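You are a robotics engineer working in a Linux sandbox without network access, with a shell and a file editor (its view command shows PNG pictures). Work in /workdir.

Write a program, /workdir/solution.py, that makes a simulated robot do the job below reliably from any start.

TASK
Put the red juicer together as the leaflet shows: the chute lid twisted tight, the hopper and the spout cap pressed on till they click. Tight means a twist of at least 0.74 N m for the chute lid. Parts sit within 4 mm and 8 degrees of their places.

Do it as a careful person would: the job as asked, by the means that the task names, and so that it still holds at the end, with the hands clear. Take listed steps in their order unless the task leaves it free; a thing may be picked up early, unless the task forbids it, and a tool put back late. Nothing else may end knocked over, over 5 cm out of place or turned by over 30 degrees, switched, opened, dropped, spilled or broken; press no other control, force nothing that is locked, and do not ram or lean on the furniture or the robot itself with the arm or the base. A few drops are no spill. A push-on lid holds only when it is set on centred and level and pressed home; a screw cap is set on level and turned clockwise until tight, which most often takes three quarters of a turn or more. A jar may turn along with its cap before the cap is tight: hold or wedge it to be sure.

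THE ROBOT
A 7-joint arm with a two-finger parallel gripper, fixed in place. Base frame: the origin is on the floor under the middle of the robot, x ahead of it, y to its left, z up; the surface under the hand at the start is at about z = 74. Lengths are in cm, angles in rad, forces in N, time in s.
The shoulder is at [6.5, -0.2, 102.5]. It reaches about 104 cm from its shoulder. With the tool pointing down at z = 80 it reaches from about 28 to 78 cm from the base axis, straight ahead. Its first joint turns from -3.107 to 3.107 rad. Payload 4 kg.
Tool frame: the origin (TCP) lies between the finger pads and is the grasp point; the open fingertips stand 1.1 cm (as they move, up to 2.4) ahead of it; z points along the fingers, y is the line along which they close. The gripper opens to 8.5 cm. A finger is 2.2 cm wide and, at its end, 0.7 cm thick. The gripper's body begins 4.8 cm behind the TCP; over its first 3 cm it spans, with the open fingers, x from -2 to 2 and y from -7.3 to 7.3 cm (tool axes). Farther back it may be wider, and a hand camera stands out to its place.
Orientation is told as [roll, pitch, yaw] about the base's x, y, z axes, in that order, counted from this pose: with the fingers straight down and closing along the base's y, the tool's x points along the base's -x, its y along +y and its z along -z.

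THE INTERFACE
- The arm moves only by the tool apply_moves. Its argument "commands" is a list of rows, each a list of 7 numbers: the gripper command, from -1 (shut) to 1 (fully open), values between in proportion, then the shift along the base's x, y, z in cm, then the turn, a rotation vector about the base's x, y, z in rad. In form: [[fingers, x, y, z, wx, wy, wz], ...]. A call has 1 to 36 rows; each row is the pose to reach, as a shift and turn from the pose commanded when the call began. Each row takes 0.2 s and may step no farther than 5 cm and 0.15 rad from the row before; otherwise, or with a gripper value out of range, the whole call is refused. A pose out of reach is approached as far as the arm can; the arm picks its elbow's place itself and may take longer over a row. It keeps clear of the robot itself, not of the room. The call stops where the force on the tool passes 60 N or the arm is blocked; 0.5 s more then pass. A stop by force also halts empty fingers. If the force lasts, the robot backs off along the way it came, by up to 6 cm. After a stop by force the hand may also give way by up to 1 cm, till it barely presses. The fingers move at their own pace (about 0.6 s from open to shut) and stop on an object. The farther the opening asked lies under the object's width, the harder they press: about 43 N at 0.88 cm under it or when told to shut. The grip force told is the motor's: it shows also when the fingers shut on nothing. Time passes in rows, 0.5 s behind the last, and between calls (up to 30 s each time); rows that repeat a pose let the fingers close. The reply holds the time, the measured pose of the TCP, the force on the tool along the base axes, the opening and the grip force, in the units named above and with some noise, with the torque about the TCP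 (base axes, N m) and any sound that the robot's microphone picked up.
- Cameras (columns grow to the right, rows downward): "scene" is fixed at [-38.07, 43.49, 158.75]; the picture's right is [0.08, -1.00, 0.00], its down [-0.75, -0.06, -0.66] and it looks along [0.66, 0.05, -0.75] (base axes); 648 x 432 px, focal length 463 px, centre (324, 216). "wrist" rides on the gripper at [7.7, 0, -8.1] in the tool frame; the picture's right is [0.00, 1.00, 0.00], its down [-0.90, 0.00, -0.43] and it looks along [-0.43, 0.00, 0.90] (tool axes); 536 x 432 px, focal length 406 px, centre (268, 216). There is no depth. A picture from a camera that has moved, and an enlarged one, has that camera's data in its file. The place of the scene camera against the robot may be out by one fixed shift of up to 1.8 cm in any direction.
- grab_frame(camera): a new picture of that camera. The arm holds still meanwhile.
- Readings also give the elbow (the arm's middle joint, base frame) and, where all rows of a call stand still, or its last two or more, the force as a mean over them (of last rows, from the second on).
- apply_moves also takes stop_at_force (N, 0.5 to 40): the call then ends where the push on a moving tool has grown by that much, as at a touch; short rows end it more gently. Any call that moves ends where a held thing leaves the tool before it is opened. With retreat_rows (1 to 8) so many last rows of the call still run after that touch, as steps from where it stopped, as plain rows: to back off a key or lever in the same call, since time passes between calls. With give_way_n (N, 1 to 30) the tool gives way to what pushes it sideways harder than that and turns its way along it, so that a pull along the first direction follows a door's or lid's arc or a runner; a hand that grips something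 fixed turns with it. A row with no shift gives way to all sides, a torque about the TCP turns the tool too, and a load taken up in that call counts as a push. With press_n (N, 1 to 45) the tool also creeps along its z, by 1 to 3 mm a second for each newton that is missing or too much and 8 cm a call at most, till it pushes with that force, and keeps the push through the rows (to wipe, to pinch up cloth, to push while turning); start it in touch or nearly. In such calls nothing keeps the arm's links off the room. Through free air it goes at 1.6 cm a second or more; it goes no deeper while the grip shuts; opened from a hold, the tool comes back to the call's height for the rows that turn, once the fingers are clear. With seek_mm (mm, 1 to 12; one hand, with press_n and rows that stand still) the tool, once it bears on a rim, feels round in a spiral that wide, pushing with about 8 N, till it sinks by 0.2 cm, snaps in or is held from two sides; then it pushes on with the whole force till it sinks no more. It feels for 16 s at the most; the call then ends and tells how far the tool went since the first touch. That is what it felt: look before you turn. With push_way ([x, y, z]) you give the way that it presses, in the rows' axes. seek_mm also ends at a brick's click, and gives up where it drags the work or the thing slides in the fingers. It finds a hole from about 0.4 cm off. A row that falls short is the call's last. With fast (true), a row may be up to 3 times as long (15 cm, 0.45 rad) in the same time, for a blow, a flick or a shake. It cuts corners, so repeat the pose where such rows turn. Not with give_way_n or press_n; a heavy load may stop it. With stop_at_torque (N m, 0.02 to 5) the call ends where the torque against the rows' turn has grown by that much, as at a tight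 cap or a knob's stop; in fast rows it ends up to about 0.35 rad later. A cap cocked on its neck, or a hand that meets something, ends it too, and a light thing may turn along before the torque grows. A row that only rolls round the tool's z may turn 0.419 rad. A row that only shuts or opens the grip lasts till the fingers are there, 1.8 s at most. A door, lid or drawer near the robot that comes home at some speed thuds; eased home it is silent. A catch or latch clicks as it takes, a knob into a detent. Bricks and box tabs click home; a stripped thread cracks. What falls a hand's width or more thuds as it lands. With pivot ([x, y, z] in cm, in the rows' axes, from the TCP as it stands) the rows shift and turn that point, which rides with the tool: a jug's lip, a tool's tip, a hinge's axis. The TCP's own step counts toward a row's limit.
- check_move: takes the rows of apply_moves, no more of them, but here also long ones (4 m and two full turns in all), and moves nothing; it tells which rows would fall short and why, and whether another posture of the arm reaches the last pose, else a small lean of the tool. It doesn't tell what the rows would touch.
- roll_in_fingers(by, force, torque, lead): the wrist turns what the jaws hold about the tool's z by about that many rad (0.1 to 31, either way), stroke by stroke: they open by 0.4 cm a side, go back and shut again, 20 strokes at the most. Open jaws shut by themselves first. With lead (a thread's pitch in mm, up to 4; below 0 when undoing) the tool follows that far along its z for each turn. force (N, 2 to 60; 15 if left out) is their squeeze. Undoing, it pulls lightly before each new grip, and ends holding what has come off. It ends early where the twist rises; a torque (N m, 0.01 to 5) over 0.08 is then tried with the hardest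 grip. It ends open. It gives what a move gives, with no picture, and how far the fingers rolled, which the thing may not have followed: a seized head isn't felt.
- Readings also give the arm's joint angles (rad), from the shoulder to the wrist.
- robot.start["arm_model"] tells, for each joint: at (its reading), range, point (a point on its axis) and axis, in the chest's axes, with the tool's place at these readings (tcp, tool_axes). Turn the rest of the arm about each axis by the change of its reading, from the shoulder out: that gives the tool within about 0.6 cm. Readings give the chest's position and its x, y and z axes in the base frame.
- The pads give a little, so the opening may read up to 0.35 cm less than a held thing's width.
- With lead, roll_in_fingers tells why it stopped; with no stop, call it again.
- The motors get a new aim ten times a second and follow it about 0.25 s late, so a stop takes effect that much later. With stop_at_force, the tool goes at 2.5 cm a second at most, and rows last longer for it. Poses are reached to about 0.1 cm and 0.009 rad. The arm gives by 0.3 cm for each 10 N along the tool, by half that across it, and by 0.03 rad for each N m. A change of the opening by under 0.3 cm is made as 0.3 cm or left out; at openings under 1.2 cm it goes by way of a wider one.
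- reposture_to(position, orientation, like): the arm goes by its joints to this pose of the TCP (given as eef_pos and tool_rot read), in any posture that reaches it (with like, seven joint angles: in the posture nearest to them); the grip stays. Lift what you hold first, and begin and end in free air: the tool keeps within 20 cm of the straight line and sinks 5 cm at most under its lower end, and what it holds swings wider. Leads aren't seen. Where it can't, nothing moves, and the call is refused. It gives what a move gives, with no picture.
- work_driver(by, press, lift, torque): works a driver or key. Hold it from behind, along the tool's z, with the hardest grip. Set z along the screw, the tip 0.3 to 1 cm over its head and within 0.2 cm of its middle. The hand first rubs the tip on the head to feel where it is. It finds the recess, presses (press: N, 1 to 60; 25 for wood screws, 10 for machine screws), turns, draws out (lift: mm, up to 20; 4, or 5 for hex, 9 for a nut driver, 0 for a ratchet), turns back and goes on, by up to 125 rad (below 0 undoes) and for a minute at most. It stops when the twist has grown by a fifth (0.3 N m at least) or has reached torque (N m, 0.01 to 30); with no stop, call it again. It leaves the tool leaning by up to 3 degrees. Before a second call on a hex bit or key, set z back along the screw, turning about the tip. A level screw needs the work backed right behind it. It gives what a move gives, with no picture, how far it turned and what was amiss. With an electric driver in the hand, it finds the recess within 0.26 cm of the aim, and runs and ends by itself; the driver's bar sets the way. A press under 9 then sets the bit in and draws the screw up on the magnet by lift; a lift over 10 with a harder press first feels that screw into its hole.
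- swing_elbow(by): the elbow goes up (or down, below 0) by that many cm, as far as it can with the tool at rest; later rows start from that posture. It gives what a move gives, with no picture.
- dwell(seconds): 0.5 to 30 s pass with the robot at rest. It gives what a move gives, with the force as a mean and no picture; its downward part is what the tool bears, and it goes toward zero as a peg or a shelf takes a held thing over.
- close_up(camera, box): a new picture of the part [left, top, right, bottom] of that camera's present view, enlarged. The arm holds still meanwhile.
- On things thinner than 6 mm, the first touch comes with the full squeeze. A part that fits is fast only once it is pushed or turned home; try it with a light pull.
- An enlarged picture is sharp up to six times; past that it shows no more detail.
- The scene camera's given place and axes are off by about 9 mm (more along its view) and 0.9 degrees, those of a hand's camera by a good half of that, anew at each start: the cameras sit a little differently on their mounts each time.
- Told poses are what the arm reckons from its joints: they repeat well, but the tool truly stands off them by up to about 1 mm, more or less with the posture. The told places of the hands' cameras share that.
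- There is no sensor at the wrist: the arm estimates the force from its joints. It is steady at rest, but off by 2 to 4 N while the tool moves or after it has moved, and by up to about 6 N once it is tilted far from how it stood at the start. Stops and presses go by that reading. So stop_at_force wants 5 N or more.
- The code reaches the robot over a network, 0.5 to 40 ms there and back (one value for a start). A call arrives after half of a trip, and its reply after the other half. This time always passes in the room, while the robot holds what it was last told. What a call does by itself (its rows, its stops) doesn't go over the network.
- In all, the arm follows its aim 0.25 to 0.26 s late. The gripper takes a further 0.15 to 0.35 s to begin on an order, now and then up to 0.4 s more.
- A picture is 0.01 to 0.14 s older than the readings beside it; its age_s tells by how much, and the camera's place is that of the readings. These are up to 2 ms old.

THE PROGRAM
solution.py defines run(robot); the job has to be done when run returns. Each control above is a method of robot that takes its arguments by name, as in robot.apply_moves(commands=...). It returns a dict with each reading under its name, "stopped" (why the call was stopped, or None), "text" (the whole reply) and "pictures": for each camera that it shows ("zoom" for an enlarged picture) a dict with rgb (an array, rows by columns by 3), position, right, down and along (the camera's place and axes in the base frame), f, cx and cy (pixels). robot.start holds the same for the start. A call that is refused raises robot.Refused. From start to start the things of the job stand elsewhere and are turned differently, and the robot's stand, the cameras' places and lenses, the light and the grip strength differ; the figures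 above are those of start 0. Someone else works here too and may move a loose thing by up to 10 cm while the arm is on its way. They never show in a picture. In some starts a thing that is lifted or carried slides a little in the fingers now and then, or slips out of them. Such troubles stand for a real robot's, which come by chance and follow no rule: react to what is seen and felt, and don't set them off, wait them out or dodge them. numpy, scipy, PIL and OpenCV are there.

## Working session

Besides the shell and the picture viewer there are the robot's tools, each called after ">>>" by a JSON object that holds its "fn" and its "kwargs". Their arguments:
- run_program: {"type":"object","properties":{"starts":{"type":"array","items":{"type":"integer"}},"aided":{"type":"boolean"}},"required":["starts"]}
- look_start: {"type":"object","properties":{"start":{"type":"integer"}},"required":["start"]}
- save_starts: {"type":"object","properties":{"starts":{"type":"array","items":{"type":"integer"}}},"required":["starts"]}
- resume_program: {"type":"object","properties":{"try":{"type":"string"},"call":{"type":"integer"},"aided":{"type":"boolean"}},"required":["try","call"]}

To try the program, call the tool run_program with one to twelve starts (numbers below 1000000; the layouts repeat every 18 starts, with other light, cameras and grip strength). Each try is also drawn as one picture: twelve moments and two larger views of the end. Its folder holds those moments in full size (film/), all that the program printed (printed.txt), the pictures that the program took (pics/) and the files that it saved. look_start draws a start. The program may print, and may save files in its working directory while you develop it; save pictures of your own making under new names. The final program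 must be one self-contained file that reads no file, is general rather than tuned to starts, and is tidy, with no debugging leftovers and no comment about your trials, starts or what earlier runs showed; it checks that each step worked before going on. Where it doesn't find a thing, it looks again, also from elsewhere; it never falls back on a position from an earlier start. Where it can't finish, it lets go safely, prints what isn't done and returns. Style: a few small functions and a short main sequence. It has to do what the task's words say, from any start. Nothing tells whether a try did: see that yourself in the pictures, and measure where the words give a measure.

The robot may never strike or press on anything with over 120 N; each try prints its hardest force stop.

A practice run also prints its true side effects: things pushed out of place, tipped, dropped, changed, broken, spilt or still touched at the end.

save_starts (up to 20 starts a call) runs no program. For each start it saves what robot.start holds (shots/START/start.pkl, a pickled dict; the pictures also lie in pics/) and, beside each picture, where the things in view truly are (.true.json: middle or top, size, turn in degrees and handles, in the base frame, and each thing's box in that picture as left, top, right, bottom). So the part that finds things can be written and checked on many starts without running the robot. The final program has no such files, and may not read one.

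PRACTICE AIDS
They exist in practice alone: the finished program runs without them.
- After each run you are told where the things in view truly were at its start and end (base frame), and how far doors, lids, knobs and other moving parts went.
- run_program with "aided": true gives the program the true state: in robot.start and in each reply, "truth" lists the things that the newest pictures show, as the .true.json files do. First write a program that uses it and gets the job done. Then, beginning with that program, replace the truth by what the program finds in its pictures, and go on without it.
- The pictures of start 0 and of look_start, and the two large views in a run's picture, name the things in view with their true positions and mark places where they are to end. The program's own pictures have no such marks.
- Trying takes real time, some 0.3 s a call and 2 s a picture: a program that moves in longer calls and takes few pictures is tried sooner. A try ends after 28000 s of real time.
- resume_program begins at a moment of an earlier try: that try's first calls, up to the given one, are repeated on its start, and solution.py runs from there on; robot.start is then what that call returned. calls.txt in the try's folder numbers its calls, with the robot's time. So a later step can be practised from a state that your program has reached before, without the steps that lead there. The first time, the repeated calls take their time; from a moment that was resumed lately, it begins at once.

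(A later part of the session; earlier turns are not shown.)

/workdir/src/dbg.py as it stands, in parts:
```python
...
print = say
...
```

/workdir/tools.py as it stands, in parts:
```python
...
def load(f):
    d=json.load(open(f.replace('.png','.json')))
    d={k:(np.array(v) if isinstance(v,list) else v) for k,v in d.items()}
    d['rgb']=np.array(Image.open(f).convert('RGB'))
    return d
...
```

```bash
cd /workdir && for r in runs/023_start38 runs/023_start42 runs/022_start36; do echo "== $r"; awk '/===== shaft seal/{f=1} /===== juicing bowl/{f=0} f' $r/log.txt | sed -E 's/ q [-0-9. ]+//; s/T \[[^]]*\]//; s/; the commanded.*//; s/the push on the tool grew//' | cut -c1-170 | sed -n 6,22p; done; ls runs/023_start38/pics | head -50 | tail -22; cat data.py
```

```text
== runs/023_start38
 #97 apply 3 [54.86, 30.22, 78.49] [0.0, 0.0, -2.428] F [-0.5, -0.2, 0.9]  w 4.99 0.1
 #98 picture 30 set_in grasp locate look
   fit shaft seal 0.58 miss [ 0.05 -0.02  0.01] yaw 0 tilt 0
 #99 apply 5 8 [54.85, 30.21, 76.41] [0.0, 0.0, -2.428] F [-0.2, 1.3, 0.7]  w 4.99 0.0
 #100 apply 3 [54.87, 30.21, 76.49] [0.0, 0.0, -2.428] F [-0.1, 0.8, 0.1]  w 3.04 9.7['mean force: [-0.15, 0.88, 0.54]']
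 #101 apply 3 [54.83, 30.21, 78.47] [0.0, 0.002, -2.428] F [-0.1, 0.5, -0.2]  w 3.04 9.7
 #102 picture 31 fit set_in grip look
   fit shaft seal 0.60 miss [-0.09 -0.14 -0.31] yaw 0 tilt 0
 #103 apply 10 [35.11, 42.53, 94.87] [0.0, 0.025, -2.395] F [0.1, -0.1, -0.2]  w 3.04 10.1
 #104 picture 32 fit set_in grip look
   fit shaft seal 0.59 miss [-0.05 -0.12 -0.16] yaw 0 tilt 1
   fit motor base 0.55 miss [-0.04  0.03  0.04] yaw -0 tilt 0
 #105 apply 13 6 [35.11, 42.6, 92.88] [0.0, 0.035, -2.393] F [-0.2, 1.3, -0.6]  w 3.17 12.7["stopped in row 8: the force on the tool changed by as much as was asked
 #106 apply 1 [35.23, 42.49, 93.3] [-0.002, 0.03, -2.393] F [-1.1, 0.4, -0.1]  w 3.2 18.3
 #107 apply 9 6 [35.18, 42.49, 92.47] [-0.002, 0.03, -2.393] F [-1.6, 0.0, 0.8]  w 3.2 17.6["stopped in row 5: the force on the tool changed by as much as was asked
 #108 apply 1 [35.15, 42.73, 92.9] [-0.002, 0.03, -2.393] F [-0.5, 0.6, 0.0]  w 3.2 18.1
 #109 apply 8 6 [35.22, 42.73, 92.68] [-0.002, 0.03, -2.393] F [-0.9, 0.0, 0.7]  w 3.2 17.8["stopped in row 2: the force on the tool changed by as much as was asked
== runs/023_start42
 #99 apply 3 [64.84, 2.32, 78.52] [0.002, -0.002, -1.47] F [2.2, 1.1, 1.1]  w 4.99 0.1
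 #100 apply 1 [64.96, 2.29, 78.39] [0.002, -0.002, -1.481] F [1.4, 1.6, 0.9]  w 4.99 0.0
 #101 picture 30 set_in grasp locate look
   fit shaft seal 0.66 miss [ 0.01  0.02 -0.03] yaw 0 tilt 0
 #102 apply 4 8 [64.84, 2.38, 76.47] [0.0, -0.002, -1.479] F [0.3, 1.2, 2.0]  w 4.99 0.1
 #103 apply 3 [64.84, 2.38, 76.49] [0.0, -0.002, -1.481] F [0.3, 1.0, 1.4]  w 2.85 11.7['mean force: [0.31, 1.05, 1.63]']
 #104 apply 3 [64.89, 2.36, 78.48] [0.002, -0.002, -1.481] F [0.5, 0.2, -1.4]  w 2.85 11.2
 #105 picture 31 fit set_in grip look
   fit shaft seal 0.65 miss [ 0.04 -0.07 -0.21] yaw 0 tilt 0
 #106 apply 17 [36.56, 36.49, 94.72] [0.001, 0.037, -1.475] F [-0.1, 1.2, 0.3]  w 2.85 11.5
 #107 apply 1 [36.57, 36.44, 94.87] [0.0, 0.04, -1.475] F [0.8, 1.0, -0.5]  w 2.85 11.5
 #108 picture 32 fit set_in grip look
   fit shaft seal 0.52 miss [-0.03 -0.03 -0.13] yaw 0 tilt 2
   fit motor base 0.48 miss [-0.04 -0.03  0.08] yaw 1 tilt 0
 #109 apply 13 6 [36.58, 36.44, 92.66] [0.0, 0.039, -1.483] F [-0.5, 1.6, 0.8]  w 2.85 11.5["stopped in row 8: the force on the tool changed by as much as was asked
 #110 apply 1 [36.73, 36.46, 93.07] [-0.003, 0.031, -1.482] F [-0.5, 1.5, -1.0]  w 2.85 11.4
 #111 apply 9 6 [36.73, 36.49, 92.91] [-0.003, 0.031, -1.482] F [-1.4, 1.0, 0.5]  w 2.85 11.7["stopped in row 2: the force on the tool changed by as much as was asked
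== runs/022_start36
 #95 picture 30 set_in grasp locate look
   fit shaft seal 0.56 miss [ 0.01 -0.06 -0.02] yaw 0 tilt 0
 #96 apply 4 8 [51.22, 39.28, 76.47] [-0.002, 0.0, -2.405] F [0.5, 1.5, -0.8]  w 5.04 0.0
 #97 apply 1 [51.22, 39.24, 76.48] [-0.002, 0.0, -2.405] F [-0.4, 2.0, -2.0]  w 3.23 0.2['mean force: [-0.32, 1.81, -1.89]']
 #98 apply 3 [51.21, 39.25, 77.11] [-0.002, 0.002, -2.405] F [0.1, 3.9, -2.9]  w 3.04 4.0['stopped in row 1: the held thing left the tool
Trying again: the arm was stopped: stopped in row 1: the held thing left the tool
 #99 apply 1 [51.22, 39.24, 78.98] [-0.002, 0.0, -2.405] F [0.3, 3.0, -2.0]  w 3.04 3.1
 #100 apply 10 6 [51.26, 39.22, 77.05] [-0.002, 0.0, -2.405] F [0.8, 1.0, 0.3]  w 3.04 3.9["stopped in row 8: the force on the tool changed by as much as was asked
 #101 apply 1 [51.26, 39.22, 77.04] [-0.002, 0.0, -2.396] F [0.8, 1.0, -0.3]  w 4.25 0.1['mean force: [0.84, 1.02, -0.21]']
 #102 apply 6 [51.28, 39.23, 85.68] [-0.002, 0.0, -2.396] F [0.3, 2.2, -1.7]  w 4.25 0.1
 #103 apply 16 [46.06, 17.21, 109.39] [-0.004, 0.401, -2.747] F [-1.6, 2.6, -2.0]  w 8.51 0.1
 #104 apply 1 [46.2, 17.25, 109.3] [0.005, 0.396, -2.733] F [-1.0, 2.6, -1.3]  w 8.51 0.0
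 #105 apply 1 [46.16, 17.11, 109.41] [-0.002, 0.402, -2.737] F [-0.6, 3.5, -2.0]  w 8.51 0.0
 #106 apply 1 [46.09, 17.23, 109.32] [-0.003, 0.402, -2.737] F [-0.4, 2.6, -2.5]  w 8.51 0.1
 #107 picture 31 find_again views_round view look
 #108 apply 7 [61.79, 32.66, 109.37] [0.005, 0.391, -2.611] F [-1.3, 3.0, -1.5]  w 8.51 0.1
 #109 apply 1 [61.74, 32.58, 109.36] [0.004, 0.405, -2.613] F [-1.7, 4.0, -2.0]  w 8.51 0.0
049_wrist.json
049_wrist.png
053_wrist.json
053_wrist.png
058_wrist.json
058_wrist.png
062_wrist.json
062_wrist.png
068_wrist.json
068_wrist.png
073_wrist.json
073_wrist.png
075_wrist.json
075_wrist.png
080_wrist.json
080_wrist.png
085_wrist.json
085_wrist.png
091_wrist.json
091_wrist.png
094_wrist.json
094_wrist.png
from tools import *
import os
RUNS=sorted(glob.glob('runs/02[01]_start*'))+sorted(glob.glob('runs/019_start*'))
def entries(run):
    L=pickle.load(open(run+'/log.pkl','rb'))
    fs=sorted(glob.glob(run+'/pics/*.png'))[2:]
    for e,f in zip(L,fs):
        assert e['camera'] in f,(f,e['camera'])
        e['file']=f; e['run']=run
    return [e for e in L if 'file' in e]
def pick(run,tag,name=None,camera='wrist'):
    return [e for e in entries(run) if e['tag']==tag and (name is None or e['name']==name) and e['camera']==camera]
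```

```bash
cd /workdir && awk '/===== juicing bowl/{f=1} /===== spout cap/{f=0} f' runs/023_start49/log.txt | sed -E 's/ q [-0-9. ]+//; s/; the commanded.*//; s/the force on the tool changed by as much as was asked/FORCE/' | cut -c1-190 | head -90; echo; head -75 runs/023_start40/log.txt | grep -v apply
```

```text
===== juicing bowl t 402.4 cpu 176
 #240 apply 15 [49.71, 48.61, 89.52] [-0.002, -0.005, -0.876] F [-1.1, 0.2, -0.3] T [0.02, -0.15, 0.03] w 2.81 0.0
 #241 apply 1 [49.72, 48.75, 89.65] [0.007, 0.005, -0.885] F [0.2, -1.0, -1.4] T [0.15, 0.03, -0.01] w 2.81 0.0
 #242 apply 1 [49.65, 48.68, 89.61] [-0.002, 0.005, -0.876] F [0.6, 0.7, -1.2] T [-0.13, 0.05, 0.06] w 2.81 0.1
 #243 picture 56 set_in grasp locate look
   fit juicing bowl 0.71 miss [0.13 0.02 0.07] yaw -0 tilt 0
 #244 apply 3 [49.77, 48.67, 84.43] [-0.002, -0.005, -0.885] F [-0.2, 1.5, -1.3] T [-0.13, 0.01, 0.03] w 2.81 0.1
 #245 apply 1 [49.67, 48.77, 84.41] [-0.002, -0.005, -0.885] F [-0.2, 0.9, -0.5] T [0.01, -0.02, 0.03] w 2.81 0.0
 #246 picture 57 set_in grasp locate look
   fit juicing bowl 0.67 miss [0.04 0.03 0.07] yaw -1 tilt 0
 #247 apply 8 8 [49.69, 48.71, 80.49] [0.0, 0.002, -0.878] F [-0.8, 2.1, 0.8] T [-0.3, -0.07, 0.05] w 2.81 0.1
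 #248 apply 3 [49.67, 48.76, 80.61] [0.0, 0.0, -0.878] F [-1.4, 0.8, -0.7] T [-0.17, -0.14, 0.05] w 0.4 37.2['mean force: [-1.17, 1.03, -0.29]']
 #249 apply 3 [49.73, 48.72, 82.6] [0.002, 0.005, -0.878] F [-1.0, 0.2, -5.2] T [-0.05, -0.04, 0.02] w 0.4 37.6
 #250 picture 58 fit set_in grip look
   fit juicing bowl 0.62 miss [0.04 0.06 0.1 ] yaw -1 tilt 0
 #251 apply 16 [44.51, 18.79, 98.56] [0.003, 0.014, -2.425] F [-1.4, 0.7, -2.3] T [0.08, -0.1, -0.01] w 0.4 37.7
 #252 apply 1 [44.71, 18.84, 98.6] [0.002, 0.005, -2.423] F [-0.8, 0.4, -3.8] T [0.12, -0.07, 0.02] w 0.4 38.3
 #253 apply 1 [44.62, 18.79, 98.67] [-0.002, 0.007, -2.424] F [-0.6, 0.2, -2.5] T [0.17, -0.02, 0.04] w 0.4 37.8
 #254 picture 59 fit set_in grip look
   fit juicing bowl 0.59 miss [0.05 0.03 0.08] yaw -1 tilt 1
   fit motor base 0.32 miss [ 0.1  -0.01  0.05] yaw -1 tilt 0
 #255 apply 13 6 [44.61, 18.78, 93.67] [0.003, 0.007, -2.426] F [-1.3, -1.9, -0.8] T [0.24, 0.03, -0.07] w 0.36 37.4
 #256 apply 12 5 [44.61, 18.79, 93.7] [0.004, 0.003, -2.424] F [-1.1, -0.7, -2.3] T [0.0, 0.04, 0.0] w 0.36 37.4["stopped in row 3: FORCE
 #257 apply 1 [44.78, 18.7, 94.02] [-0.002, 0.004, -2.426] F [-3.5, -0.1, -4.7] T [0.1, -0.03, -0.07] w 0.36 37.4
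 #258 apply 1 [44.77, 18.7, 94.05] [0.0, 0.005, -2.424] F [-3.0, -0.6, -5.5] T [-0.07, 0.16, -0.12] w 0.36 37.6
 #259 apply 1 [44.77, 18.8, 94.05] [0.009, -0.002, -2.423] F [-2.8, -1.6, -5.6] T [0.01, 0.32, -0.18] w 0.36 36.9
 #260 apply 1 [44.77, 18.71, 94.14] [-0.002, 0.005, -2.423] F [-5.9, 0.7, -4.5] T [-0.43, 0.06, -0.27] w 0.36 36.7
 #261 apply 2 6 [44.79, 18.79, 93.94] [0.007, 0.002, -2.43] F [-3.1, -2.1, -1.4] T [0.12, 0.2, -0.18] w 0.36 36.9["stopped in row 2: FORCE
 #262 apply 1 [44.75, 18.77, 94.18] [0.004, 0.005, -2.424] F [-6.3, -3.1, -7.1] T [-0.07, 0.08, -0.25] w 0.36 37.7
 #263 apply 1 [44.74, 18.84, 94.28] [0.004, 0.004, -2.423] F [-6.0, -6.0, -6.4] T [-0.02, 0.1, -0.29] w 0.36 36.8
 #264 apply 1 [44.7, 18.85, 94.34] [0.005, 0.005, -2.424] F [-4.4, -6.3, -5.9] T [-0.06, 0.18, -0.28] w 0.36 37.0
 #265 apply 2 6 [44.74, 18.98, 94.17] [0.01, 0.005, -2.426] F [-1.6, -1.0, -4.4] T [0.09, -0.09, 0.0] w 0.36 37.3["stopped in row 2: FORCE
 #266 apply 1 [44.57, 18.97, 94.6] [0.012, 0.009, -2.424] F [-0.2, -0.4, -4.8] T [0.16, -0.05, 0.08] w 0.36 37.2
 #267 apply 1 [44.51, 18.87, 94.6] [-0.002, 0.0, -2.423] F [-1.2, -0.8, -3.1] T [0.34, -0.08, 0.11] w 0.36 36.8
 #268 apply 3 6 [44.53, 18.88, 93.75] [0.007, 0.002, -2.424] F [-1.5, -0.9, -0.7] T [0.05, -0.33, 0.02] w 0.36 37.1
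 #269 apply 13 5 [44.61, 18.89, 93.68] [0.007, 0.005, -2.428] F [0.9, -0.5, -4.7] T [0.1, -0.22, 0.0] w 0.36 37.0["stopped in row 3: FORCE
 #270 apply 1 [44.41, 18.79, 94.17] [0.005, 0.007, -2.418] F [-0.3, -0.4, -3.3] T [0.01, -0.24, 0.02] w 0.36 37.5
 #271 apply 1 [44.41, 18.79, 94.12] [0.004, 0.009, -2.416] F [0.3, 0.4, -2.7] T [-0.08, -0.13, 0.05] w 0.36 37.4
 #272 apply 1 [44.49, 18.76, 93.96] [0.0, 0.0, -2.424] F [-0.8, 1.2, -1.7] T [-0.07, -0.11, 0.02] w 0.36 37.1
 #273 apply 1 [44.51, 18.75, 94.12] [0.0, 0.002, -2.424] F [-1.7, 1.0, -2.6] T [-0.05, -0.22, 0.02] w 0.36 36.7
 #274 apply 2 6 [44.48, 18.84, 93.81] [0.007, 0.003, -2.426] F [-0.3, 0.2, -0.1] T [-0.04, -0.16, -0.04] w 0.36 36.9
 #275 apply 13 5 [44.46, 18.83, 93.82] [0.005, 0.003, -2.426] F [0.1, -1.2, -1.9] T [0.2, -0.04, -0.05] w 0.36 37.2["stopped in row 4: FORCE
 #276 apply 1 [44.5, 18.6, 94.19] [0.007, 0.007, -2.424] F [-0.7, 0.5, -4.8] T [0.08, -0.22, 0.04] w 0.36 37.0
 #277 apply 2 6 [44.54, 18.62, 93.96] [0.003, 0.007, -2.424] F [0.5, -0.7, -3.0] T [0.18, 0.07, 0.03] w 0.36 36.7["stopped in row 2: FORCE
 #278 apply 1 [44.69, 18.6, 94.35] [0.003, 0.007, -2.424] F [-1.2, -0.5, -4.2] T [0.14, -0.14, -0.03] w 0.36 37.1
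 #279 apply 2 6 [44.72, 18.61, 93.95] [0.003, 0.007, -2.424] F [-1.3, -0.3, -2.8] T [0.17, -0.12, 0.04] w 0.36 37.5["stopped in row 2: FORCE
 #280 apply 1 [44.95, 18.78, 94.33] [-0.002, -0.001, -2.421] F [-3.6, -1.0, -4.3] T [0.27, 0.03, -0.07] w 0.36 36.9
 #281 apply 1 [44.93, 18.82, 94.3] [0.005, 0.002, -2.426] F [-5.6, 0.3, -4.3] T [0.03, -0.14, -0.09] w 0.36 37.9
 #282 apply 1 [44.92, 18.78, 94.36] [0.004, 0.004, -2.424] F [-3.7, 0.5, -4.6] T [0.18, 0.19, -0.11] w 0.36 37.7
 #283 apply 2 6 [44.92, 18.8, 93.95] [0.007, 0.002, -2.426] F [-3.8, 1.0, -1.7] T [-0.16, 0.02, -0.07] w 0.36 36.8["stopped in row 2: FORCE
 #284 apply 1 [44.89, 18.85, 94.19] [0.002, 0.005, -2.419] F [-4.6, -2.4, -3.3] T [0.27, 0.04, -0.1] w 0.36 37.0
 #285 apply 1 [44.87, 18.95, 94.37] [0.003, 0.006, -2.428] F [-3.3, -3.1, -3.7] T [-0.02, 0.15, -0.16] w 0.36 37.6
 #286 apply 1 [44.85, 19.0, 94.39] [0.009, 0.005, -2.43] F [-2.2, -5.3, -5.2] T [-0.03, 0.2, -0.22] w 0.36 37.6
 #287 apply 1 [44.81, 19.02, 94.36] [0.007, 0.0, -2.423] F [-3.2, -3.7, -6.2] T [-0.32, 0.03, -0.19] w 0.36 37.4
 #288 apply 2 6 [44.83, 19.0, 94.14] [0.009, 0.003, -2.419] F [-2.0, -1.9, -2.2] T [-0.38, 0.13, -0.15] w 0.36 37.4["stopped in row 2: FORCE
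 #289 apply 1 [44.63, 18.96, 94.49] [0.005, 0.016, -2.421] F [0.1, -5.6, -4.7] T [-0.16, -0.05, -0.17] w 0.36 36.4
 #290 apply 1 [44.61, 19.01, 94.55] [0.007, 0.002, -2.422] F [3.6, -6.6, -5.6] T [-0.31, -0.12, -0.13] w 0.36 36.9
 #291 apply 1 [44.54, 19.03, 94.57] [0.011, 0.007, -2.421] F [4.2, -6.9, -4.2] T [-0.25, -0.14, -0.06] w 0.36 37.3
 #292 apply 1 [44.52, 19.02, 94.61] [0.007, 0.009, -2.423] F [4.7, -8.1, -3.9] T [-0.25, -0.35, 0.0] w 0.36 36.9
 #293 apply 3 6 [44.58, 19.05, 94.39] [0.016, 0.009, -2.426] F [-2.2, 0.7, -1.8] T [-0.26, -0.37, 0.02] w 0.36 37.5["stopped in row 3: FORCE
 #294 apply 1 [44.37, 18.82, 94.74] [0.007, 0.014, -2.419] F [3.2, 0.1, -3.7] T [0.1, -0.13, 0.22] w 0.36 37.0
 #295 apply 1 [44.39, 18.83, 94.81] [0.011, 0.005, -2.421] F [3.4, 0.3, -4.6] T [0.08, -0.22, 0.21] w 0.36 37.0
 #296 apply 1 [44.31, 18.79, 94.87] [0.008, 0.007, -2.423] F [4.9, 0.1, -2.6] T [0.01, -0.25, 0.25] w 0.36 37.5
 #297 apply 1 [44.34, 18.76, 94.86] [0.0, 0.003, -2.421] F [3.0, 2.1, -2.6] T [-0.21, -0.6, 0.25] w 0.36 36.9
 #298 apply 4 6 [44.28, 18.81, 94.63] [0.003, 0.004, -2.421] F [1.0, -0.5, 0.1] T [0.16, -0.45, 0.08] w 0.36 36.7["stopped in row 4: FORCE
 #299 apply 1 [44.23, 18.33, 94.89] [-0.009, -0.007, -2.428] F [0.1, 0.8, -4.4] T [0.17, 0.08, -0.11] w 0.36 37.3
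 #300 apply 1 [44.45, 18.45, 95.07] [0.005, 0.003, -2.428] F [-2.1, -0.3, -4.5] T [0.23, -0.2, -0.01] w 0.36 37.4
 #301 apply 4 6 [44.5, 18.53, 94.71] [0.005, 0.005, -2.428] F [-1.3, -0.2, -2.0] T [0.17, -0.19, 0.03] w 0.36 37.4["stopped in row 3: FORCE
 #302 apply 1 [44.82, 18.44, 95.12] [0.002, 0.006, -2.419] F [-1.1, 0.3, -3.6] T [0.13, -0.22, 0.04] w 0.36 37.2
 #303 apply 4 6 [44.82, 18.5, 94.75] [0.002, 0.006, -2.421] F [-1.6, -0.6, -2.2] T [0.23, -0.21, 0.07] w 0.36 37.0["stopped in row 3: FORCE
Trying again: the juicing bowl does not go into its seat.
 #304 apply 17 [49.75, 48.62, 83.02] [0.002, 0.002, -0.873] F [-0.5, 0.3, -2.5] T [0.02, -0.01, 0.04] w 0.36 37.0
 #305 apply 10 6 [49.73, 48.64, 80.89] [0.005, 0.008, -0.873] F [-1.7, -1.9, -1.3] T [0.29, -0.22, 0.14] w 0.36 36.9["stopped in row 10: FORCE
 #306 apply 3 [49.81, 48.66, 80.92] [0.005, 0.008, -0.873] F [-0.4, -0.1, 0.5] T [0.1, -0.2, 0.09] w 1.67 0.1['mean force: [-0.51, -0.39, 0.14]']
 #307 apply 8 [49.8, 48.56, 91.4] [0.007, 0.011, -0.871] F [-0.3, -0.7, -1.3] T [-0.02, -0.03, 0.0] w 1.67 0.0
 #308 apply 15 [48.15, 9.49, 91.42] [0.001, 0.251, -2.471] F [-0.8, 1.6, -1.2] T [-0.14, -0.2, -0.04] w 8.48 0.0
 #309 apply 14 [47.08, -15.92, 109.4] [0.002, 0.395, 2.775] F [-2.2, -0.6, -0.3] T [0.2, -0.26, 0.21] w 8.48 0.1
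 #310 picture 60 find_again views_round view look
 #311 apply 7 [69.09, -15.8, 109.32] [0.007, 0.396, 2.892] F [-2.0, 1.0, -1.1] T [-0.09, -0.42, 0.1] w 8.51 0.0
 #312 apply 1 [69.01, -15.84, 109.37] [-0.003, 0.4, 2.899] F [-2.3, 1.8, -1.0] T [-0.03, -0.47, 0.09] w 8.48 0.0
 #313 picture 61 find_again views_round view look
 #314 apply 9 [66.68, 14.22, 109.3] [0.004, 0.403, -2.908] F [0.0, 0.0, -1.2] T [0.1, -0.19, 0.12] w 8.48 0.0
 #315 apply 1 [66.71, 14.28, 109.47] [-0.007, 0.398, -2.911] F [-1.8, -0.5, -0.6] T [0.09, -0.43, 0.13] w 8.48 0.1
 #316 apply 1 [66.83, 14.24, 109.37] [0.0, 0.403, -2.918] F [-0.4, 1.1, -1.2] T [-0.13, -0.24, 0.07] w 8.48 0.1
 #317 apply 1 [66.74, 14.3, 109.38] [0.0, 0.403, -2.907] F [-2.6, 0.4, -0.9] T [-0.01, -0.48, 0.06] w 8.48 0.1
 #318 picture 62 find_again views_round view look
 #319 apply 9 [63.8, 42.61, 109.02] [0.001, 0.496, -2.508] F [-1.4, -0.8, -1.4] T [0.23, -0.3, 0.09] w 8.48 0.1
 #320 apply 1 [63.93, 42.53, 109.08] [-0.001, 0.497, -2.51] F [-0.9, -1.3, -1.7] T [0.29, -0.29, 0.12] w 8.48 0.1
 #321 picture 63 find_again views_round view look
 #322 apply 5 [46.89, 44.19, 109.33] [0.002, 0.403, -2.311] F [-0.9, -0.5, -0.6] T [0.15, -0.33, 0.02] w 8.48 0.1

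 #1 picture 2 run run get_bearings find_base
 #3 repos [34.22409954726763, 31.10305780379041, 112.5] [0, 0.3, np.float64(-2.3077057081209547)] [np.float64(0.8338869454688385), 0.2, 0, 1.4, 0, 1.1, 0] [34.24, 31.09, 112.48] [0.0, 0.3, -2.309] F [0.0, -1.4, 0.4] T [0.21, 0.01, 0.1] w 8.53 0.0 q 1.0 0.0 0.1 1.6 -0.0 1.2 0.0 
 #8 picture 3 get_bearings find_base view look
   juicer miss [0.53 0.1  0.05] yaw -0 tilt 0
 #13 picture 4 run get_bearings view look
 #15 picture 5 run get_bearings view look
 #18 picture 6 run get_bearings view look
 #20 swing 10 [41.92, 31.23, 100.43] [-0.003, -0.002, 1.908] F [-1.7, -0.4, -0.6] T [0.12, -0.24, 0.09] w 8.53 0.0 q 0.8 0.4 0.1 1.4 -0.0 1.3 -1.9 ['out of reach, approached as far as the arm can: row 1']
 #21 picture 7 run get_bearings view look
 #26 picture 8 get_bearings views_round view look
 #29 picture 9 get_bearings views_round view look
 #34 picture 10 get_bearings views_round view look
 #39 picture 11 get_bearings views_round view look
 #44 picture 12 get_bearings views_round view look
 #46 picture 13 get_bearings views_round view look
   fit motor base 0.68 miss [0.51 0.05 0.12] yaw -0 tilt 0
   fit motor base 0.59 miss [-0.09  0.43  0.07] yaw -0 tilt 0
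   fit motor base 0.64 miss [0.37 0.06 0.09] yaw -0 tilt 0
   fit motor base 0.62 miss [-0.11 -0.26  0.07] yaw -0 tilt 0
   fit motor base 0.57 miss [ 0.44  0.09 -0.2 ] yaw -0 tilt 0
   fit motor base 0.67 miss [0.58 0.07 0.14] yaw -0 tilt 0
   calibrated 0.56 [ 0.08 -0.1   0.1 ]
   juicer miss [0.38 0.17 0.05] yaw 179 tilt 0
   part juice beaker 0.46 miss [-0.07  0.02 -0.05] yaw 0 tilt 0
   part pulp beaker 0.68 miss [-0.01  0.06 -0.05] yaw 0 tilt 0
   part froth sieve 0.57 miss [-0.01  0.13  0.05] yaw 0 tilt 0
   part shaft seal 0.59 miss [0.04 0.02 0.  ] yaw 0 tilt 0
   part juicing bowl 0.56 miss [-0.02  0.03  0.  ] yaw 0 tilt 0
   part spout cap 0.49 miss [-0.06  0.06  0.05] yaw 0 tilt 0
   part wiper cage 0.69 miss [-0.03 -0.01  0.  ] yaw 180 tilt 0
   part cone strainer 0.49 miss [0.01 0.07 0.  ] yaw 0 tilt 0
   part screw auger 0.64 miss [0.05 0.07 0.  ] yaw 0 tilt 0
   part chute lid 0.64 miss [0.1  0.08 0.  ] yaw 0 tilt 0
   part feed hopper 0.64 miss [-0.02  0.06  0.  ] yaw 0 tilt 0
   part food pusher 0.65 miss [0.08 0.14 0.  ] yaw 0 tilt 0
===== juice beaker t 57.8 cpu 38
   MOVED motor base [40.5, 33.6, 82.2] -> [38.1, 36.9, 82.2] -45.0 0 at juice beaker 48
 #48 picture 14 set_in grasp locate look
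   fit juice beaker 0.55 miss [-0.01 -0.03 -0.08] yaw 0 tilt 0
 #50 picture 15 set_in grasp locate look
   fit juice beaker 0.58 miss [ 0.01 -0.06 -0.04] yaw 0 tilt 0
```

```bash
cd /workdir && cat > v.py <<'E'
import pickle, glob, numpy as np
def heading(p): return np.degrees(np.arctan2(p[1,0],p[0,0]))
for r in sorted(glob.glob('runs/02[23]*')):
    L=pickle.load(open(r+'/log.pkl','rb')); b=None
    for i,e in enumerate(L):
        b=e['truth'].get('motor base',b)
        if e['name']=='juicing bowl' and 'grip' in e['tag'] and e['hand'][2,3]>92 or e['name']=='juicing bowl' and 'verify' in e['tag']:
            t=e['truth'].get('juicing bowl')
            B=e['at']['motor base']
            print(r[5:],e['tag'][-2:][0], 'base est %.1f true %s'%(heading(B),b['yaw']),'xy err',np.round(B[:2,3]-b['centre'][:2],2),'bowl true',t['yaw'],t['tilt'],np.round(np.subtract(t['centre'],b['centre']),2), 'est %.1f'%heading(e['hand']@np.linalg.inv(e['grip'])))
E
python v.py; for r in runs/02[23]*; do echo $r; awk '/===== juicing bowl/{f=1} /===== spout cap/{f=0} f' $r/log.txt | grep -E "apply [0-9]+ [56] \[|lowered" | sed -E 's/ q [-0-9. ]+//; s/; the commanded.*//; s/the force on the tool changed by as much as was asked/FORCE/' | cut -c1-190 | head -4; done
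```

```text
022_start36 grip base est -44.8 true -45.0 xy err [-0.16 -0.06] bowl true -45.0 1 [-0.3 -0.3 13.5] est -45.0
022_start36 locate base est -44.8 true -45.0 xy err [-0.16 -0.06] bowl true -45.0 0 [-0.2 -0.2  7.9] est -44.5
022_start39 grip base est -44.9 true -45.0 xy err [-0.13  0.08] bowl true -45.0 0 [-0.3 -0.2 13.5] est -44.8
022_start39 locate base est -44.9 true -45.0 xy err [-0.13  0.08] bowl true -45.0 0 [-0.2 -0.2  7.9] est -45.0
023_start37 grip base est -46.1 true -46.0 xy err [-0.06  0.07] bowl true -46.0 0 [-0.3  0.  13.4] est -46.0
023_start37 locate base est -46.1 true -46.0 xy err [-0.06  0.07] bowl true -46.0 0 [-0.3 -0.1  7.9] est -46.1
023_start38 grip base est -47.2 true -47.0 xy err [ 0.   -0.01] bowl true -51.0 1 [-0.2 -0.1 13.4] est -47.4
023_start38 locate base est -47.2 true -47.0 xy err [ 0.   -0.01] bowl true -47.0 0 [-0.1 -0.2  7.9] est -47.4
023_start40 grip base est -44.8 true -45.0 xy err [-0.01  0.08] bowl true -48.0 0 [-0.3  0.1 13.2] est -44.7
023_start40 locate base est -44.8 true -45.0 xy err [-0.01  0.08] bowl true -45.0 0 [-0.1 -0.1  7.9] est -44.6
023_start41 grip base est -45.0 true -45.0 xy err [-0.01 -0.02] bowl true -45.0 1 [-0.2 -0.2 13.4] est -45.0
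023_start41 locate base est -45.0 true -45.0 xy err [-0.01 -0.02] bowl true -46.0 0 [-0.2 -0.1  7.9] est -45.0
023_start42 grip base est -44.8 true -45.0 xy err [0.01 0.02] bowl true -44.0 1 [-0.2 -0.2 13.4] est -44.5
023_start42 locate base est -44.8 true -45.0 xy err [0.01 0.02] bowl true -45.0 0 [-0.2 -0.1  7.9] est -44.6
023_start43 grip base est -44.9 true -45.0 xy err [0.04 0.12] bowl true -44.0 0 [-0.3  0.  13.4] est -44.6
023_start43 locate base est -44.9 true -45.0 xy err [0.04 0.12] bowl true -44.0 0 [-0.1 -0.1  7.9] est -44.9
023_start44 grip base est -44.4 true -45.0 xy err [-0.08  0.  ] bowl true -45.0 0 [-0.2 -0.3 13.3] est -44.7
023_start44 locate base est -44.4 true -45.0 xy err [-0.08  0.  ] bowl true -44.0 0 [-0.2 -0.1  7.9] est -44.6
023_start45 grip base est -44.9 true -45.0 xy err [ 0.03 -0.07] bowl true -45.0 1 [-0.2 -0.1 13.5] est -44.7
023_start45 locate base est -44.9 true -45.0 xy err [ 0.03 -0.07] bowl true -46.0 0 [-0.1 -0.3  7.9] est -44.8
023_start46 grip base est -44.9 true -45.0 xy err [-0.03 -0.01] bowl true -49.0 1 [-0.3 -0.1 13.6] est -45.0
023_start46 locate base est -44.9 true -45.0 xy err [-0.03 -0.01] bowl true -47.0 0 [-0.1 -0.1  7.9] est -44.7
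023_start47 grip base est -44.8 true -45.0 xy err [-0.02  0.02] bowl true -48.0 1 [-0.2  0.  13.4] est -44.7
023_start47 locate base est -44.8 true -45.0 xy err [-0.02  0.02] bowl true -47.0 0 [-0.1 -0.2  7.9] est -44.7
023_start48 grip base est -41.3 true -41.0 xy err [-0.02  0.1 ] bowl true -42.0 0 [-0.1 -0.1 13.5] est -41.7
023_start48 locate base est -41.3 true -41.0 xy err [-0.02  0.1 ] bowl true -41.0 0 [-0.2 -0.1  7.9] est -41.3
023_start49 grip base est -89.5 true -89.0 xy err [0.13 0.1 ] bowl true -89.0 1 [-0.2  0.1 13.4] est -89.4
023_start49 grip base est -89.4 true -89.0 xy err [0.12 0.08] bowl true -89.0 0 [-0.2  0.1 13.4] est -89.2
023_start49 locate base est -89.4 true -89.0 xy err [0.12 0.08] bowl true -89.0 0 [-0.2  0.   7.9] est -89.3
runs/022_start36
 #188 apply 13 6 [23.45, 34.52, 93.79] [-0.004, 0.014, 2.716] F [0.2, 2.8, -4.6] T [-0.59, 0.2, 0.08] w 0.4 26.5
 #189 apply 12 5 [23.46, 34.62, 93.07] [-0.003, 0.012, 2.716] F [1.0, 2.2, -3.0] T [-0.52, 0.25, 0.01] w 0.4 26.4["stopped in row 9: FORCE
   lowered juicing bowl [-0.02  0.06 -0.12]
runs/022_start39
 #122 apply 13 6 [25.45, 41.34, 93.66] [0.01, 0.297, -3.133] F [0.5, -0.2, -1.9] T [-0.09, 0.02, 0.15] w 0.47 37.5
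 #123 apply 12 5 [25.5, 41.31, 93.2] [0.012, 0.297, -3.131] F [0.6, -0.4, -2.0] T [-0.06, 0.06, 0.1] w 0.47 37.3["stopped in row 7: FORCE
   lowered juicing bowl [ 0.02 -0.04  0.08]
runs/023_start37
 #124 apply 13 6 [23.05, 42.36, 93.74] [0.021, 0.21, 2.571] F [-1.3, 1.2, -2.0] T [-0.22, 0.09, 0.08] w 0.43 29.8
 #125 apply 12 5 [23.03, 42.39, 93.23] [0.021, 0.21, 2.571] F [-1.0, 0.4, -1.1] T [-0.04, 0.12, 0.08] w 0.43 29.2["stopped in row 8: FORCE
   lowered juicing bowl [0.03 0.   0.07]
runs/023_start38
 #232 apply 14 6 [39.82, 45.4, 93.32] [-0.003, -0.004, -0.991] F [-0.4, 0.8, -1.2] T [0.16, -0.01, -0.07] w 0.45 32.0
 #233 apply 12 5 [39.84, 45.44, 92.99] [-0.005, -0.004, -0.991] F [-0.2, 0.1, -1.6] T [0.18, 0.1, 0.23] w 0.45 32.5["stopped in row 7: FORCE
   lowered juicing bowl [0.05 0.02 0.26]
runs/023_start40
 #188 apply 12 6 [35.14, 32.05, 93.99] [0.0, 0.014, 2.594] F [-0.8, -0.7, -0.9] T [0.02, 0.04, 0.17] w 0.41 28.6
 #189 apply 12 5 [35.16, 32.07, 93.33] [-0.002, 0.009, 2.593] F [-0.6, 0.4, -1.3] T [-0.01, 0.09, 0.11] w 0.41 28.6["stopped in row 10: FORCE
   lowered juicing bowl [-0.   -0.02 -0.11]
runs/023_start41
 #130 apply 13 6 [33.21, 31.56, 93.78] [-0.002, 0.016, 2.517] F [-1.1, 0.5, -0.7] T [-0.29, -0.09, 0.2] w 0.44 34.9
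 #131 apply 12 5 [33.25, 31.73, 93.09] [-0.004, 0.011, 2.518] F [-1.1, 0.1, -2.1] T [-0.26, 0.02, 0.17] w 0.44 35.1["stopped in row 11: FORCE
   lowered juicing bowl [ 0.    0.09 -0.08]
runs/023_start42
 #140 apply 13 6 [37.09, 30.63, 93.7] [-0.009, 0.007, -3.051] F [1.0, 0.8, -1.3] T [-0.17, 0.09, 0.18] w 0.38 40.0
 #141 apply 12 5 [37.09, 30.66, 93.06] [-0.007, 0.005, -3.051] F [0.9, 1.4, -0.9] T [-0.28, 0.18, 0.14] w 0.38 40.0["stopped in row 10: FORCE
   lowered juicing bowl [-0.01 -0.01 -0.1 ]
runs/023_start43
 #253 apply 13 6 [22.56, 32.11, 93.76] [0.002, 0.002, 3.088] F [0.0, 0.0, -0.6] T [-0.18, 0.01, -0.04] w 0.45 40.7
 #254 apply 12 5 [22.51, 32.13, 93.13] [0.0, -0.002, 3.085] F [-0.5, 0.5, -1.6] T [-0.27, -0.21, -0.13] w 0.45 40.9["stopped in row 10: FORCE
   lowered juicing bowl [-0.02 -0.02 -0.03]
runs/023_start44
 #129 apply 13 6 [32.86, 39.67, 93.61] [0.007, -0.003, -1.647] F [-0.3, 0.6, -2.1] T [0.0, 0.14, 0.11] w 0.4 26.5
 #130 apply 12 5 [32.99, 39.75, 93.13] [0.007, -0.003, -1.647] F [0.8, 0.3, -2.0] T [-0.17, 0.28, 0.03] w 0.4 26.8["stopped in row 8: FORCE
   lowered juicing bowl [0.02 0.02 0.1 ]
runs/023_start45
 #149 apply 13 6 [40.33, 31.59, 93.84] [0.004, 0.014, 2.522] F [-0.8, -0.1, -3.1] T [-0.41, 0.1, 0.08] w 0.43 31.3
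 #150 apply 13 5 [40.35, 31.53, 93.11] [-0.002, 0.012, 2.522] F [0.2, 0.1, -2.5] T [-0.16, 0.1, 0.11] w 0.43 31.2["stopped in row 11: FORCE
   lowered juicing bowl [-0.02 -0.02 -0.07]
runs/023_start46
 #240 apply 13 6 [44.8, 36.21, 93.94] [0.003, 0.009, -1.01] F [0.3, -1.0, -1.7] T [0.48, 0.38, 0.19] w 0.43 34.5
 #241 apply 13 5 [44.71, 36.15, 93.69] [-0.007, 0.012, -1.009] F [-0.5, -1.4, -0.3] T [0.25, 0.44, 0.08] w 0.43 34.6["stopped in row 6: FORCE
 #244 apply 1 6 [44.91, 36.21, 93.97] [0.002, 0.007, -1.011] F [-2.1, -2.1, -1.8] T [0.45, 0.39, 0.01] w 0.43 34.6
 #245 apply 13 5 [44.88, 36.16, 93.55] [0.002, 0.002, -1.005] F [-1.3, -1.8, -2.0] T [0.42, 0.28, 0.11] w 0.43 34.3["stopped in row 8: FORCE
runs/023_start47
 #245 apply 13 6 [29.83, 42.29, 93.86] [0.026, 0.424, 2.621] F [0.5, -0.9, 0.0] T [-0.21, -0.01, 0.28] w 0.53 38.6
 #246 apply 12 5 [29.84, 42.29, 93.42] [0.025, 0.426, 2.621] F [0.3, -2.7, -0.5] T [-0.09, -0.3, 0.24] w 0.53 38.5["stopped in row 7: FORCE
   lowered juicing bowl [ 0.03 -0.05  0.13]
runs/023_start48
 #216 apply 13 6 [25.36, 39.59, 93.63] [0.007, 0.0, -1.578] F [-1.4, 1.7, -0.5] T [-0.15, -0.15, 0.04] w 0.43 34.4
 #217 apply 12 5 [25.33, 39.57, 93.08] [0.007, 0.0, -1.578] F [-1.8, 1.6, -2.0] T [-0.18, -0.12, 0.13] w 0.43 34.1["stopped in row 9: FORCE
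   lowered juicing bowl [-0.02  0.01  0.07]
runs/023_start49
 #255 apply 13 6 [44.61, 18.78, 93.67] [0.003, 0.007, -2.426] F [-1.3, -1.9, -0.8] T [0.24, 0.03, -0.07] w 0.36 37.4
 #256 apply 12 5 [44.61, 18.79, 93.7] [0.004, 0.003, -2.424] F [-1.1, -0.7, -2.3] T [0.0, 0.04, 0.0] w 0.36 37.4["stopped in row 3: FORCE
 #261 apply 2 6 [44.79, 18.79, 93.94] [0.007, 0.002, -2.43] F [-3.1, -2.1, -1.4] T [0.12, 0.2, -0.18] w 0.36 36.9["stopped in row 2: FORCE
 #265 apply 2 6 [44.74, 18.98, 94.17] [0.01, 0.005, -2.426] F [-1.6, -1.0, -4.4] T [0.09, -0.09, 0.0] w 0.36 37.3["stopped in row 2: FORCE
```

```bash
cd /workdir && for r in runs/023_start{38,40,46,47,49}; do echo $r; grep -E "part juicing bowl" $r/log.txt; awk '/===== juicing bowl/{f=1} /===== spout cap/{f=0} f' $r/log.txt | grep -E "picture|fit jui" | grep -v views_round | cut -c1-100 ; done; for r in runs/023_start{46,49}; do  awk '/===== juicing bowl/{f=1} /===== spout cap/{f=0} f' $r/log.txt | grep -E "apply [0-9]+ [56] \[|lowered" | sed -E 's/ q [-0-9. ]+//; s/; the commanded.*//; s/the force on the tool changed by as much as was asked/FORCE/' | cut -c1-190 | tail -5; done
```

```text
runs/023_start38
   part juicing bowl 0.46 miss [-0.05 -0.01  0.  ] yaw 0 tilt 0
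   part juicing bowl 0.46 miss [-0.03 -0.02  0.  ] yaw 0 tilt 0
 #219 picture 44 set_in grasp locate look
   fit juicing bowl 0.64 miss [-0.05  0.    0.01] yaw 0 tilt 0
 #221 picture 45 set_in grasp locate look
   fit juicing bowl 0.62 miss [-0.02 -0.01  0.04] yaw 0 tilt 0
 #225 picture 46 fit set_in grip look
   fit juicing bowl 0.60 miss [-0.08  0.    0.07] yaw 4 tilt 1
 #229 picture 47 fit set_in grip look
   fit juicing bowl 0.58 miss [-0.04  0.05  0.21] yaw -0 tilt 1
 #236 picture 48 set_in verify locate look
   fit juicing bowl 0.62 miss [-0.03 -0.07  0.02] yaw 0 tilt 0
runs/023_start40
   part juicing bowl 0.56 miss [-0.02  0.03  0.  ] yaw 0 tilt 0
   part juicing bowl 0.51 miss [0.01 0.05 0.  ] yaw 0 tilt 0
   part juicing bowl 0.55 miss [-0.02  0.04  0.  ] yaw 0 tilt 0
 #174 picture 50 set_in grasp locate look
   fit juicing bowl 0.76 miss [ 0.06  0.06 -0.01] yaw 1 tilt 0
 #179 picture 51 set_in grasp locate look
   fit juicing bowl 0.75 miss [0.09 0.08 0.02] yaw 1 tilt 0
 #183 picture 52 fit set_in grip look
   fit juicing bowl 0.75 miss [0.08 0.01 0.08] yaw 1 tilt 1
 #186 picture 53 fit set_in grip look
   fit juicing bowl 0.58 miss [-0.03 -0.02 -0.11] yaw 1 tilt 0
 #192 picture 54 set_in verify locate look
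   fit juicing bowl 0.63 miss [-0.04 -0.06 -0.02] yaw -0 tilt 0
runs/023_start46
   part juicing bowl 0.49 miss [-0.05  0.02  0.  ] yaw -0 tilt 0
   part juicing bowl 0.51 miss [-0.07  0.01  0.  ] yaw -0 tilt 0
   part juicing bowl 0.50 miss [-0.07  0.06  0.  ] yaw -0 tilt 0
 #228 picture 50 set_in grasp locate look
   fit juicing bowl 0.61 miss [0.03 0.05 0.03] yaw -0 tilt 0
 #230 picture 51 set_in grasp locate look
   fit juicing bowl 0.51 miss [0.01 0.03 0.02] yaw -0 tilt 0
 #234 picture 52 fit set_in grip look
   fit juicing bowl 0.47 miss [-0.06 -0.04  0.  ] yaw 4 tilt 1
 #236 picture 53 fit set_in grip look
   fit juicing bowl 0.51 miss [-0.02 -0.14 -0.19] yaw 4 tilt 1
 #248 picture 54 set_in verify locate look
   fit juicing bowl 0.60 miss [-0.04 -0.07  0.01] yaw 3 tilt 0
runs/023_start47
   part juicing bowl 0.51 miss [-0.12  0.11  0.  ] yaw -0 tilt 0
   part juicing bowl 0.61 miss [-0.01  0.06  0.  ] yaw -0 tilt 0
 #232 picture 50 set_in grasp locate look
   fit juicing bowl 0.81 miss [0.03 0.08 0.04] yaw -0 tilt 0
 #237 picture 51 set_in grasp locate look
   fit juicing bowl 0.78 miss [0.07 0.09 0.13] yaw 0 tilt 0
 #241 picture 52 fit set_in grip look
   fit juicing bowl 0.54 miss [0.1  0.03 0.17] yaw 3 tilt 1
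 #243 picture 53 fit set_in grip look
   fit juicing bowl 0.52 miss [-0.06 -0.11  0.09] yaw 3 tilt 1
 #249 picture 54 set_in verify locate look
   fit juicing bowl 0.64 miss [-0.04  0.02 -0.01] yaw 0 tilt 0
runs/023_start49
   part juicing bowl 0.44 miss [0.12 0.01 0.  ] yaw -0 tilt 0
   part juicing bowl 0.43 miss [0.1  0.03 0.  ] yaw -0 tilt 0
   part juicing bowl 0.47 miss [ 0.07 -0.07  0.  ] yaw -0 tilt 0
   part juicing bowl 0.43 miss [ 0.13 -0.01  0.  ] yaw -0 tilt 0
   part juicing bowl 0.42 miss [ 0.17 -0.06  0.  ] yaw -0 tilt 0
   part juicing bowl 0.43 miss [0.2  0.11 0.  ] yaw -0 tilt 0
 #243 picture 56 set_in grasp locate look
   fit juicing bowl 0.71 miss [0.13 0.02 0.07] yaw -0 tilt 0
 #246 picture 57 set_in grasp locate look
   fit juicing bowl 0.67 miss [0.04 0.03 0.07] yaw -1 tilt 0
 #250 picture 58 fit set_in grip look
   fit juicing bowl 0.62 miss [0.04 0.06 0.1 ] yaw -1 tilt 0
 #254 picture 59 fit set_in grip look
   fit juicing bowl 0.59 miss [0.05 0.03 0.08] yaw -1 tilt 1
 #353 picture 72 set_in grasp locate look
   fit juicing bowl 0.70 miss [0.19 0.08 0.14] yaw -0 tilt 0
 #355 picture 73 set_in grasp locate look
   fit juicing bowl 0.66 miss [0.05 0.05 0.03] yaw -0 tilt 0
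 #359 picture 74 fit set_in grip look
   fit juicing bowl 0.60 miss [0.07 0.03 0.06] yaw -0 tilt 0
 #361 picture 75 fit set_in grip look
   fit juicing bowl 0.59 miss [0.02 0.06 0.06] yaw -0 tilt 0
 #367 picture 76 set_in verify locate look
   fit juicing bowl 0.66 miss [0.14 0.01 0.07] yaw -0 tilt 0
 #240 apply 13 6 [44.8, 36.21, 93.94] [0.003, 0.009, -1.01] F [0.3, -1.0, -1.7] T [0.48, 0.38, 0.19] w 0.43 34.5
 #241 apply 13 5 [44.71, 36.15, 93.69] [-0.007, 0.012, -1.009] F [-0.5, -1.4, -0.3] T [0.25, 0.44, 0.08] w 0.43 34.6["stopped in row 6: FORCE
 #244 apply 1 6 [44.91, 36.21, 93.97] [0.002, 0.007, -1.011] F [-2.1, -2.1, -1.8] T [0.45, 0.39, 0.01] w 0.43 34.6
 #245 apply 13 5 [44.88, 36.16, 93.55] [0.002, 0.002, -1.005] F [-1.3, -1.8, -2.0] T [0.42, 0.28, 0.11] w 0.43 34.3["stopped in row 8: FORCE
   lowered juicing bowl [0.15 0.01 0.28]
 #303 apply 4 6 [44.82, 18.5, 94.75] [0.002, 0.006, -2.421] F [-1.6, -0.6, -2.2] T [0.23, -0.21, 0.07] w 0.36 37.0["stopped in row 3: FORCE
 #305 apply 10 6 [49.73, 48.64, 80.89] [0.005, 0.008, -0.873] F [-1.7, -1.9, -1.3] T [0.29, -0.22, 0.14] w 0.36 36.9["stopped in row 10: FORCE
 #363 apply 13 6 [44.64, 18.7, 93.55] [0.005, 0.004, -2.419] F [-0.9, 0.4, -1.6] T [0.15, -0.09, 0.01] w 0.4 38.0
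 #364 apply 12 5 [44.58, 18.64, 93.08] [0.002, 0.002, -2.41] F [0.4, -0.8, -1.7] T [0.26, 0.13, 0.08] w 0.4 37.7["stopped in row 8: FORCE
   lowered juicing bowl [-0.01 -0.04  0.08]
```

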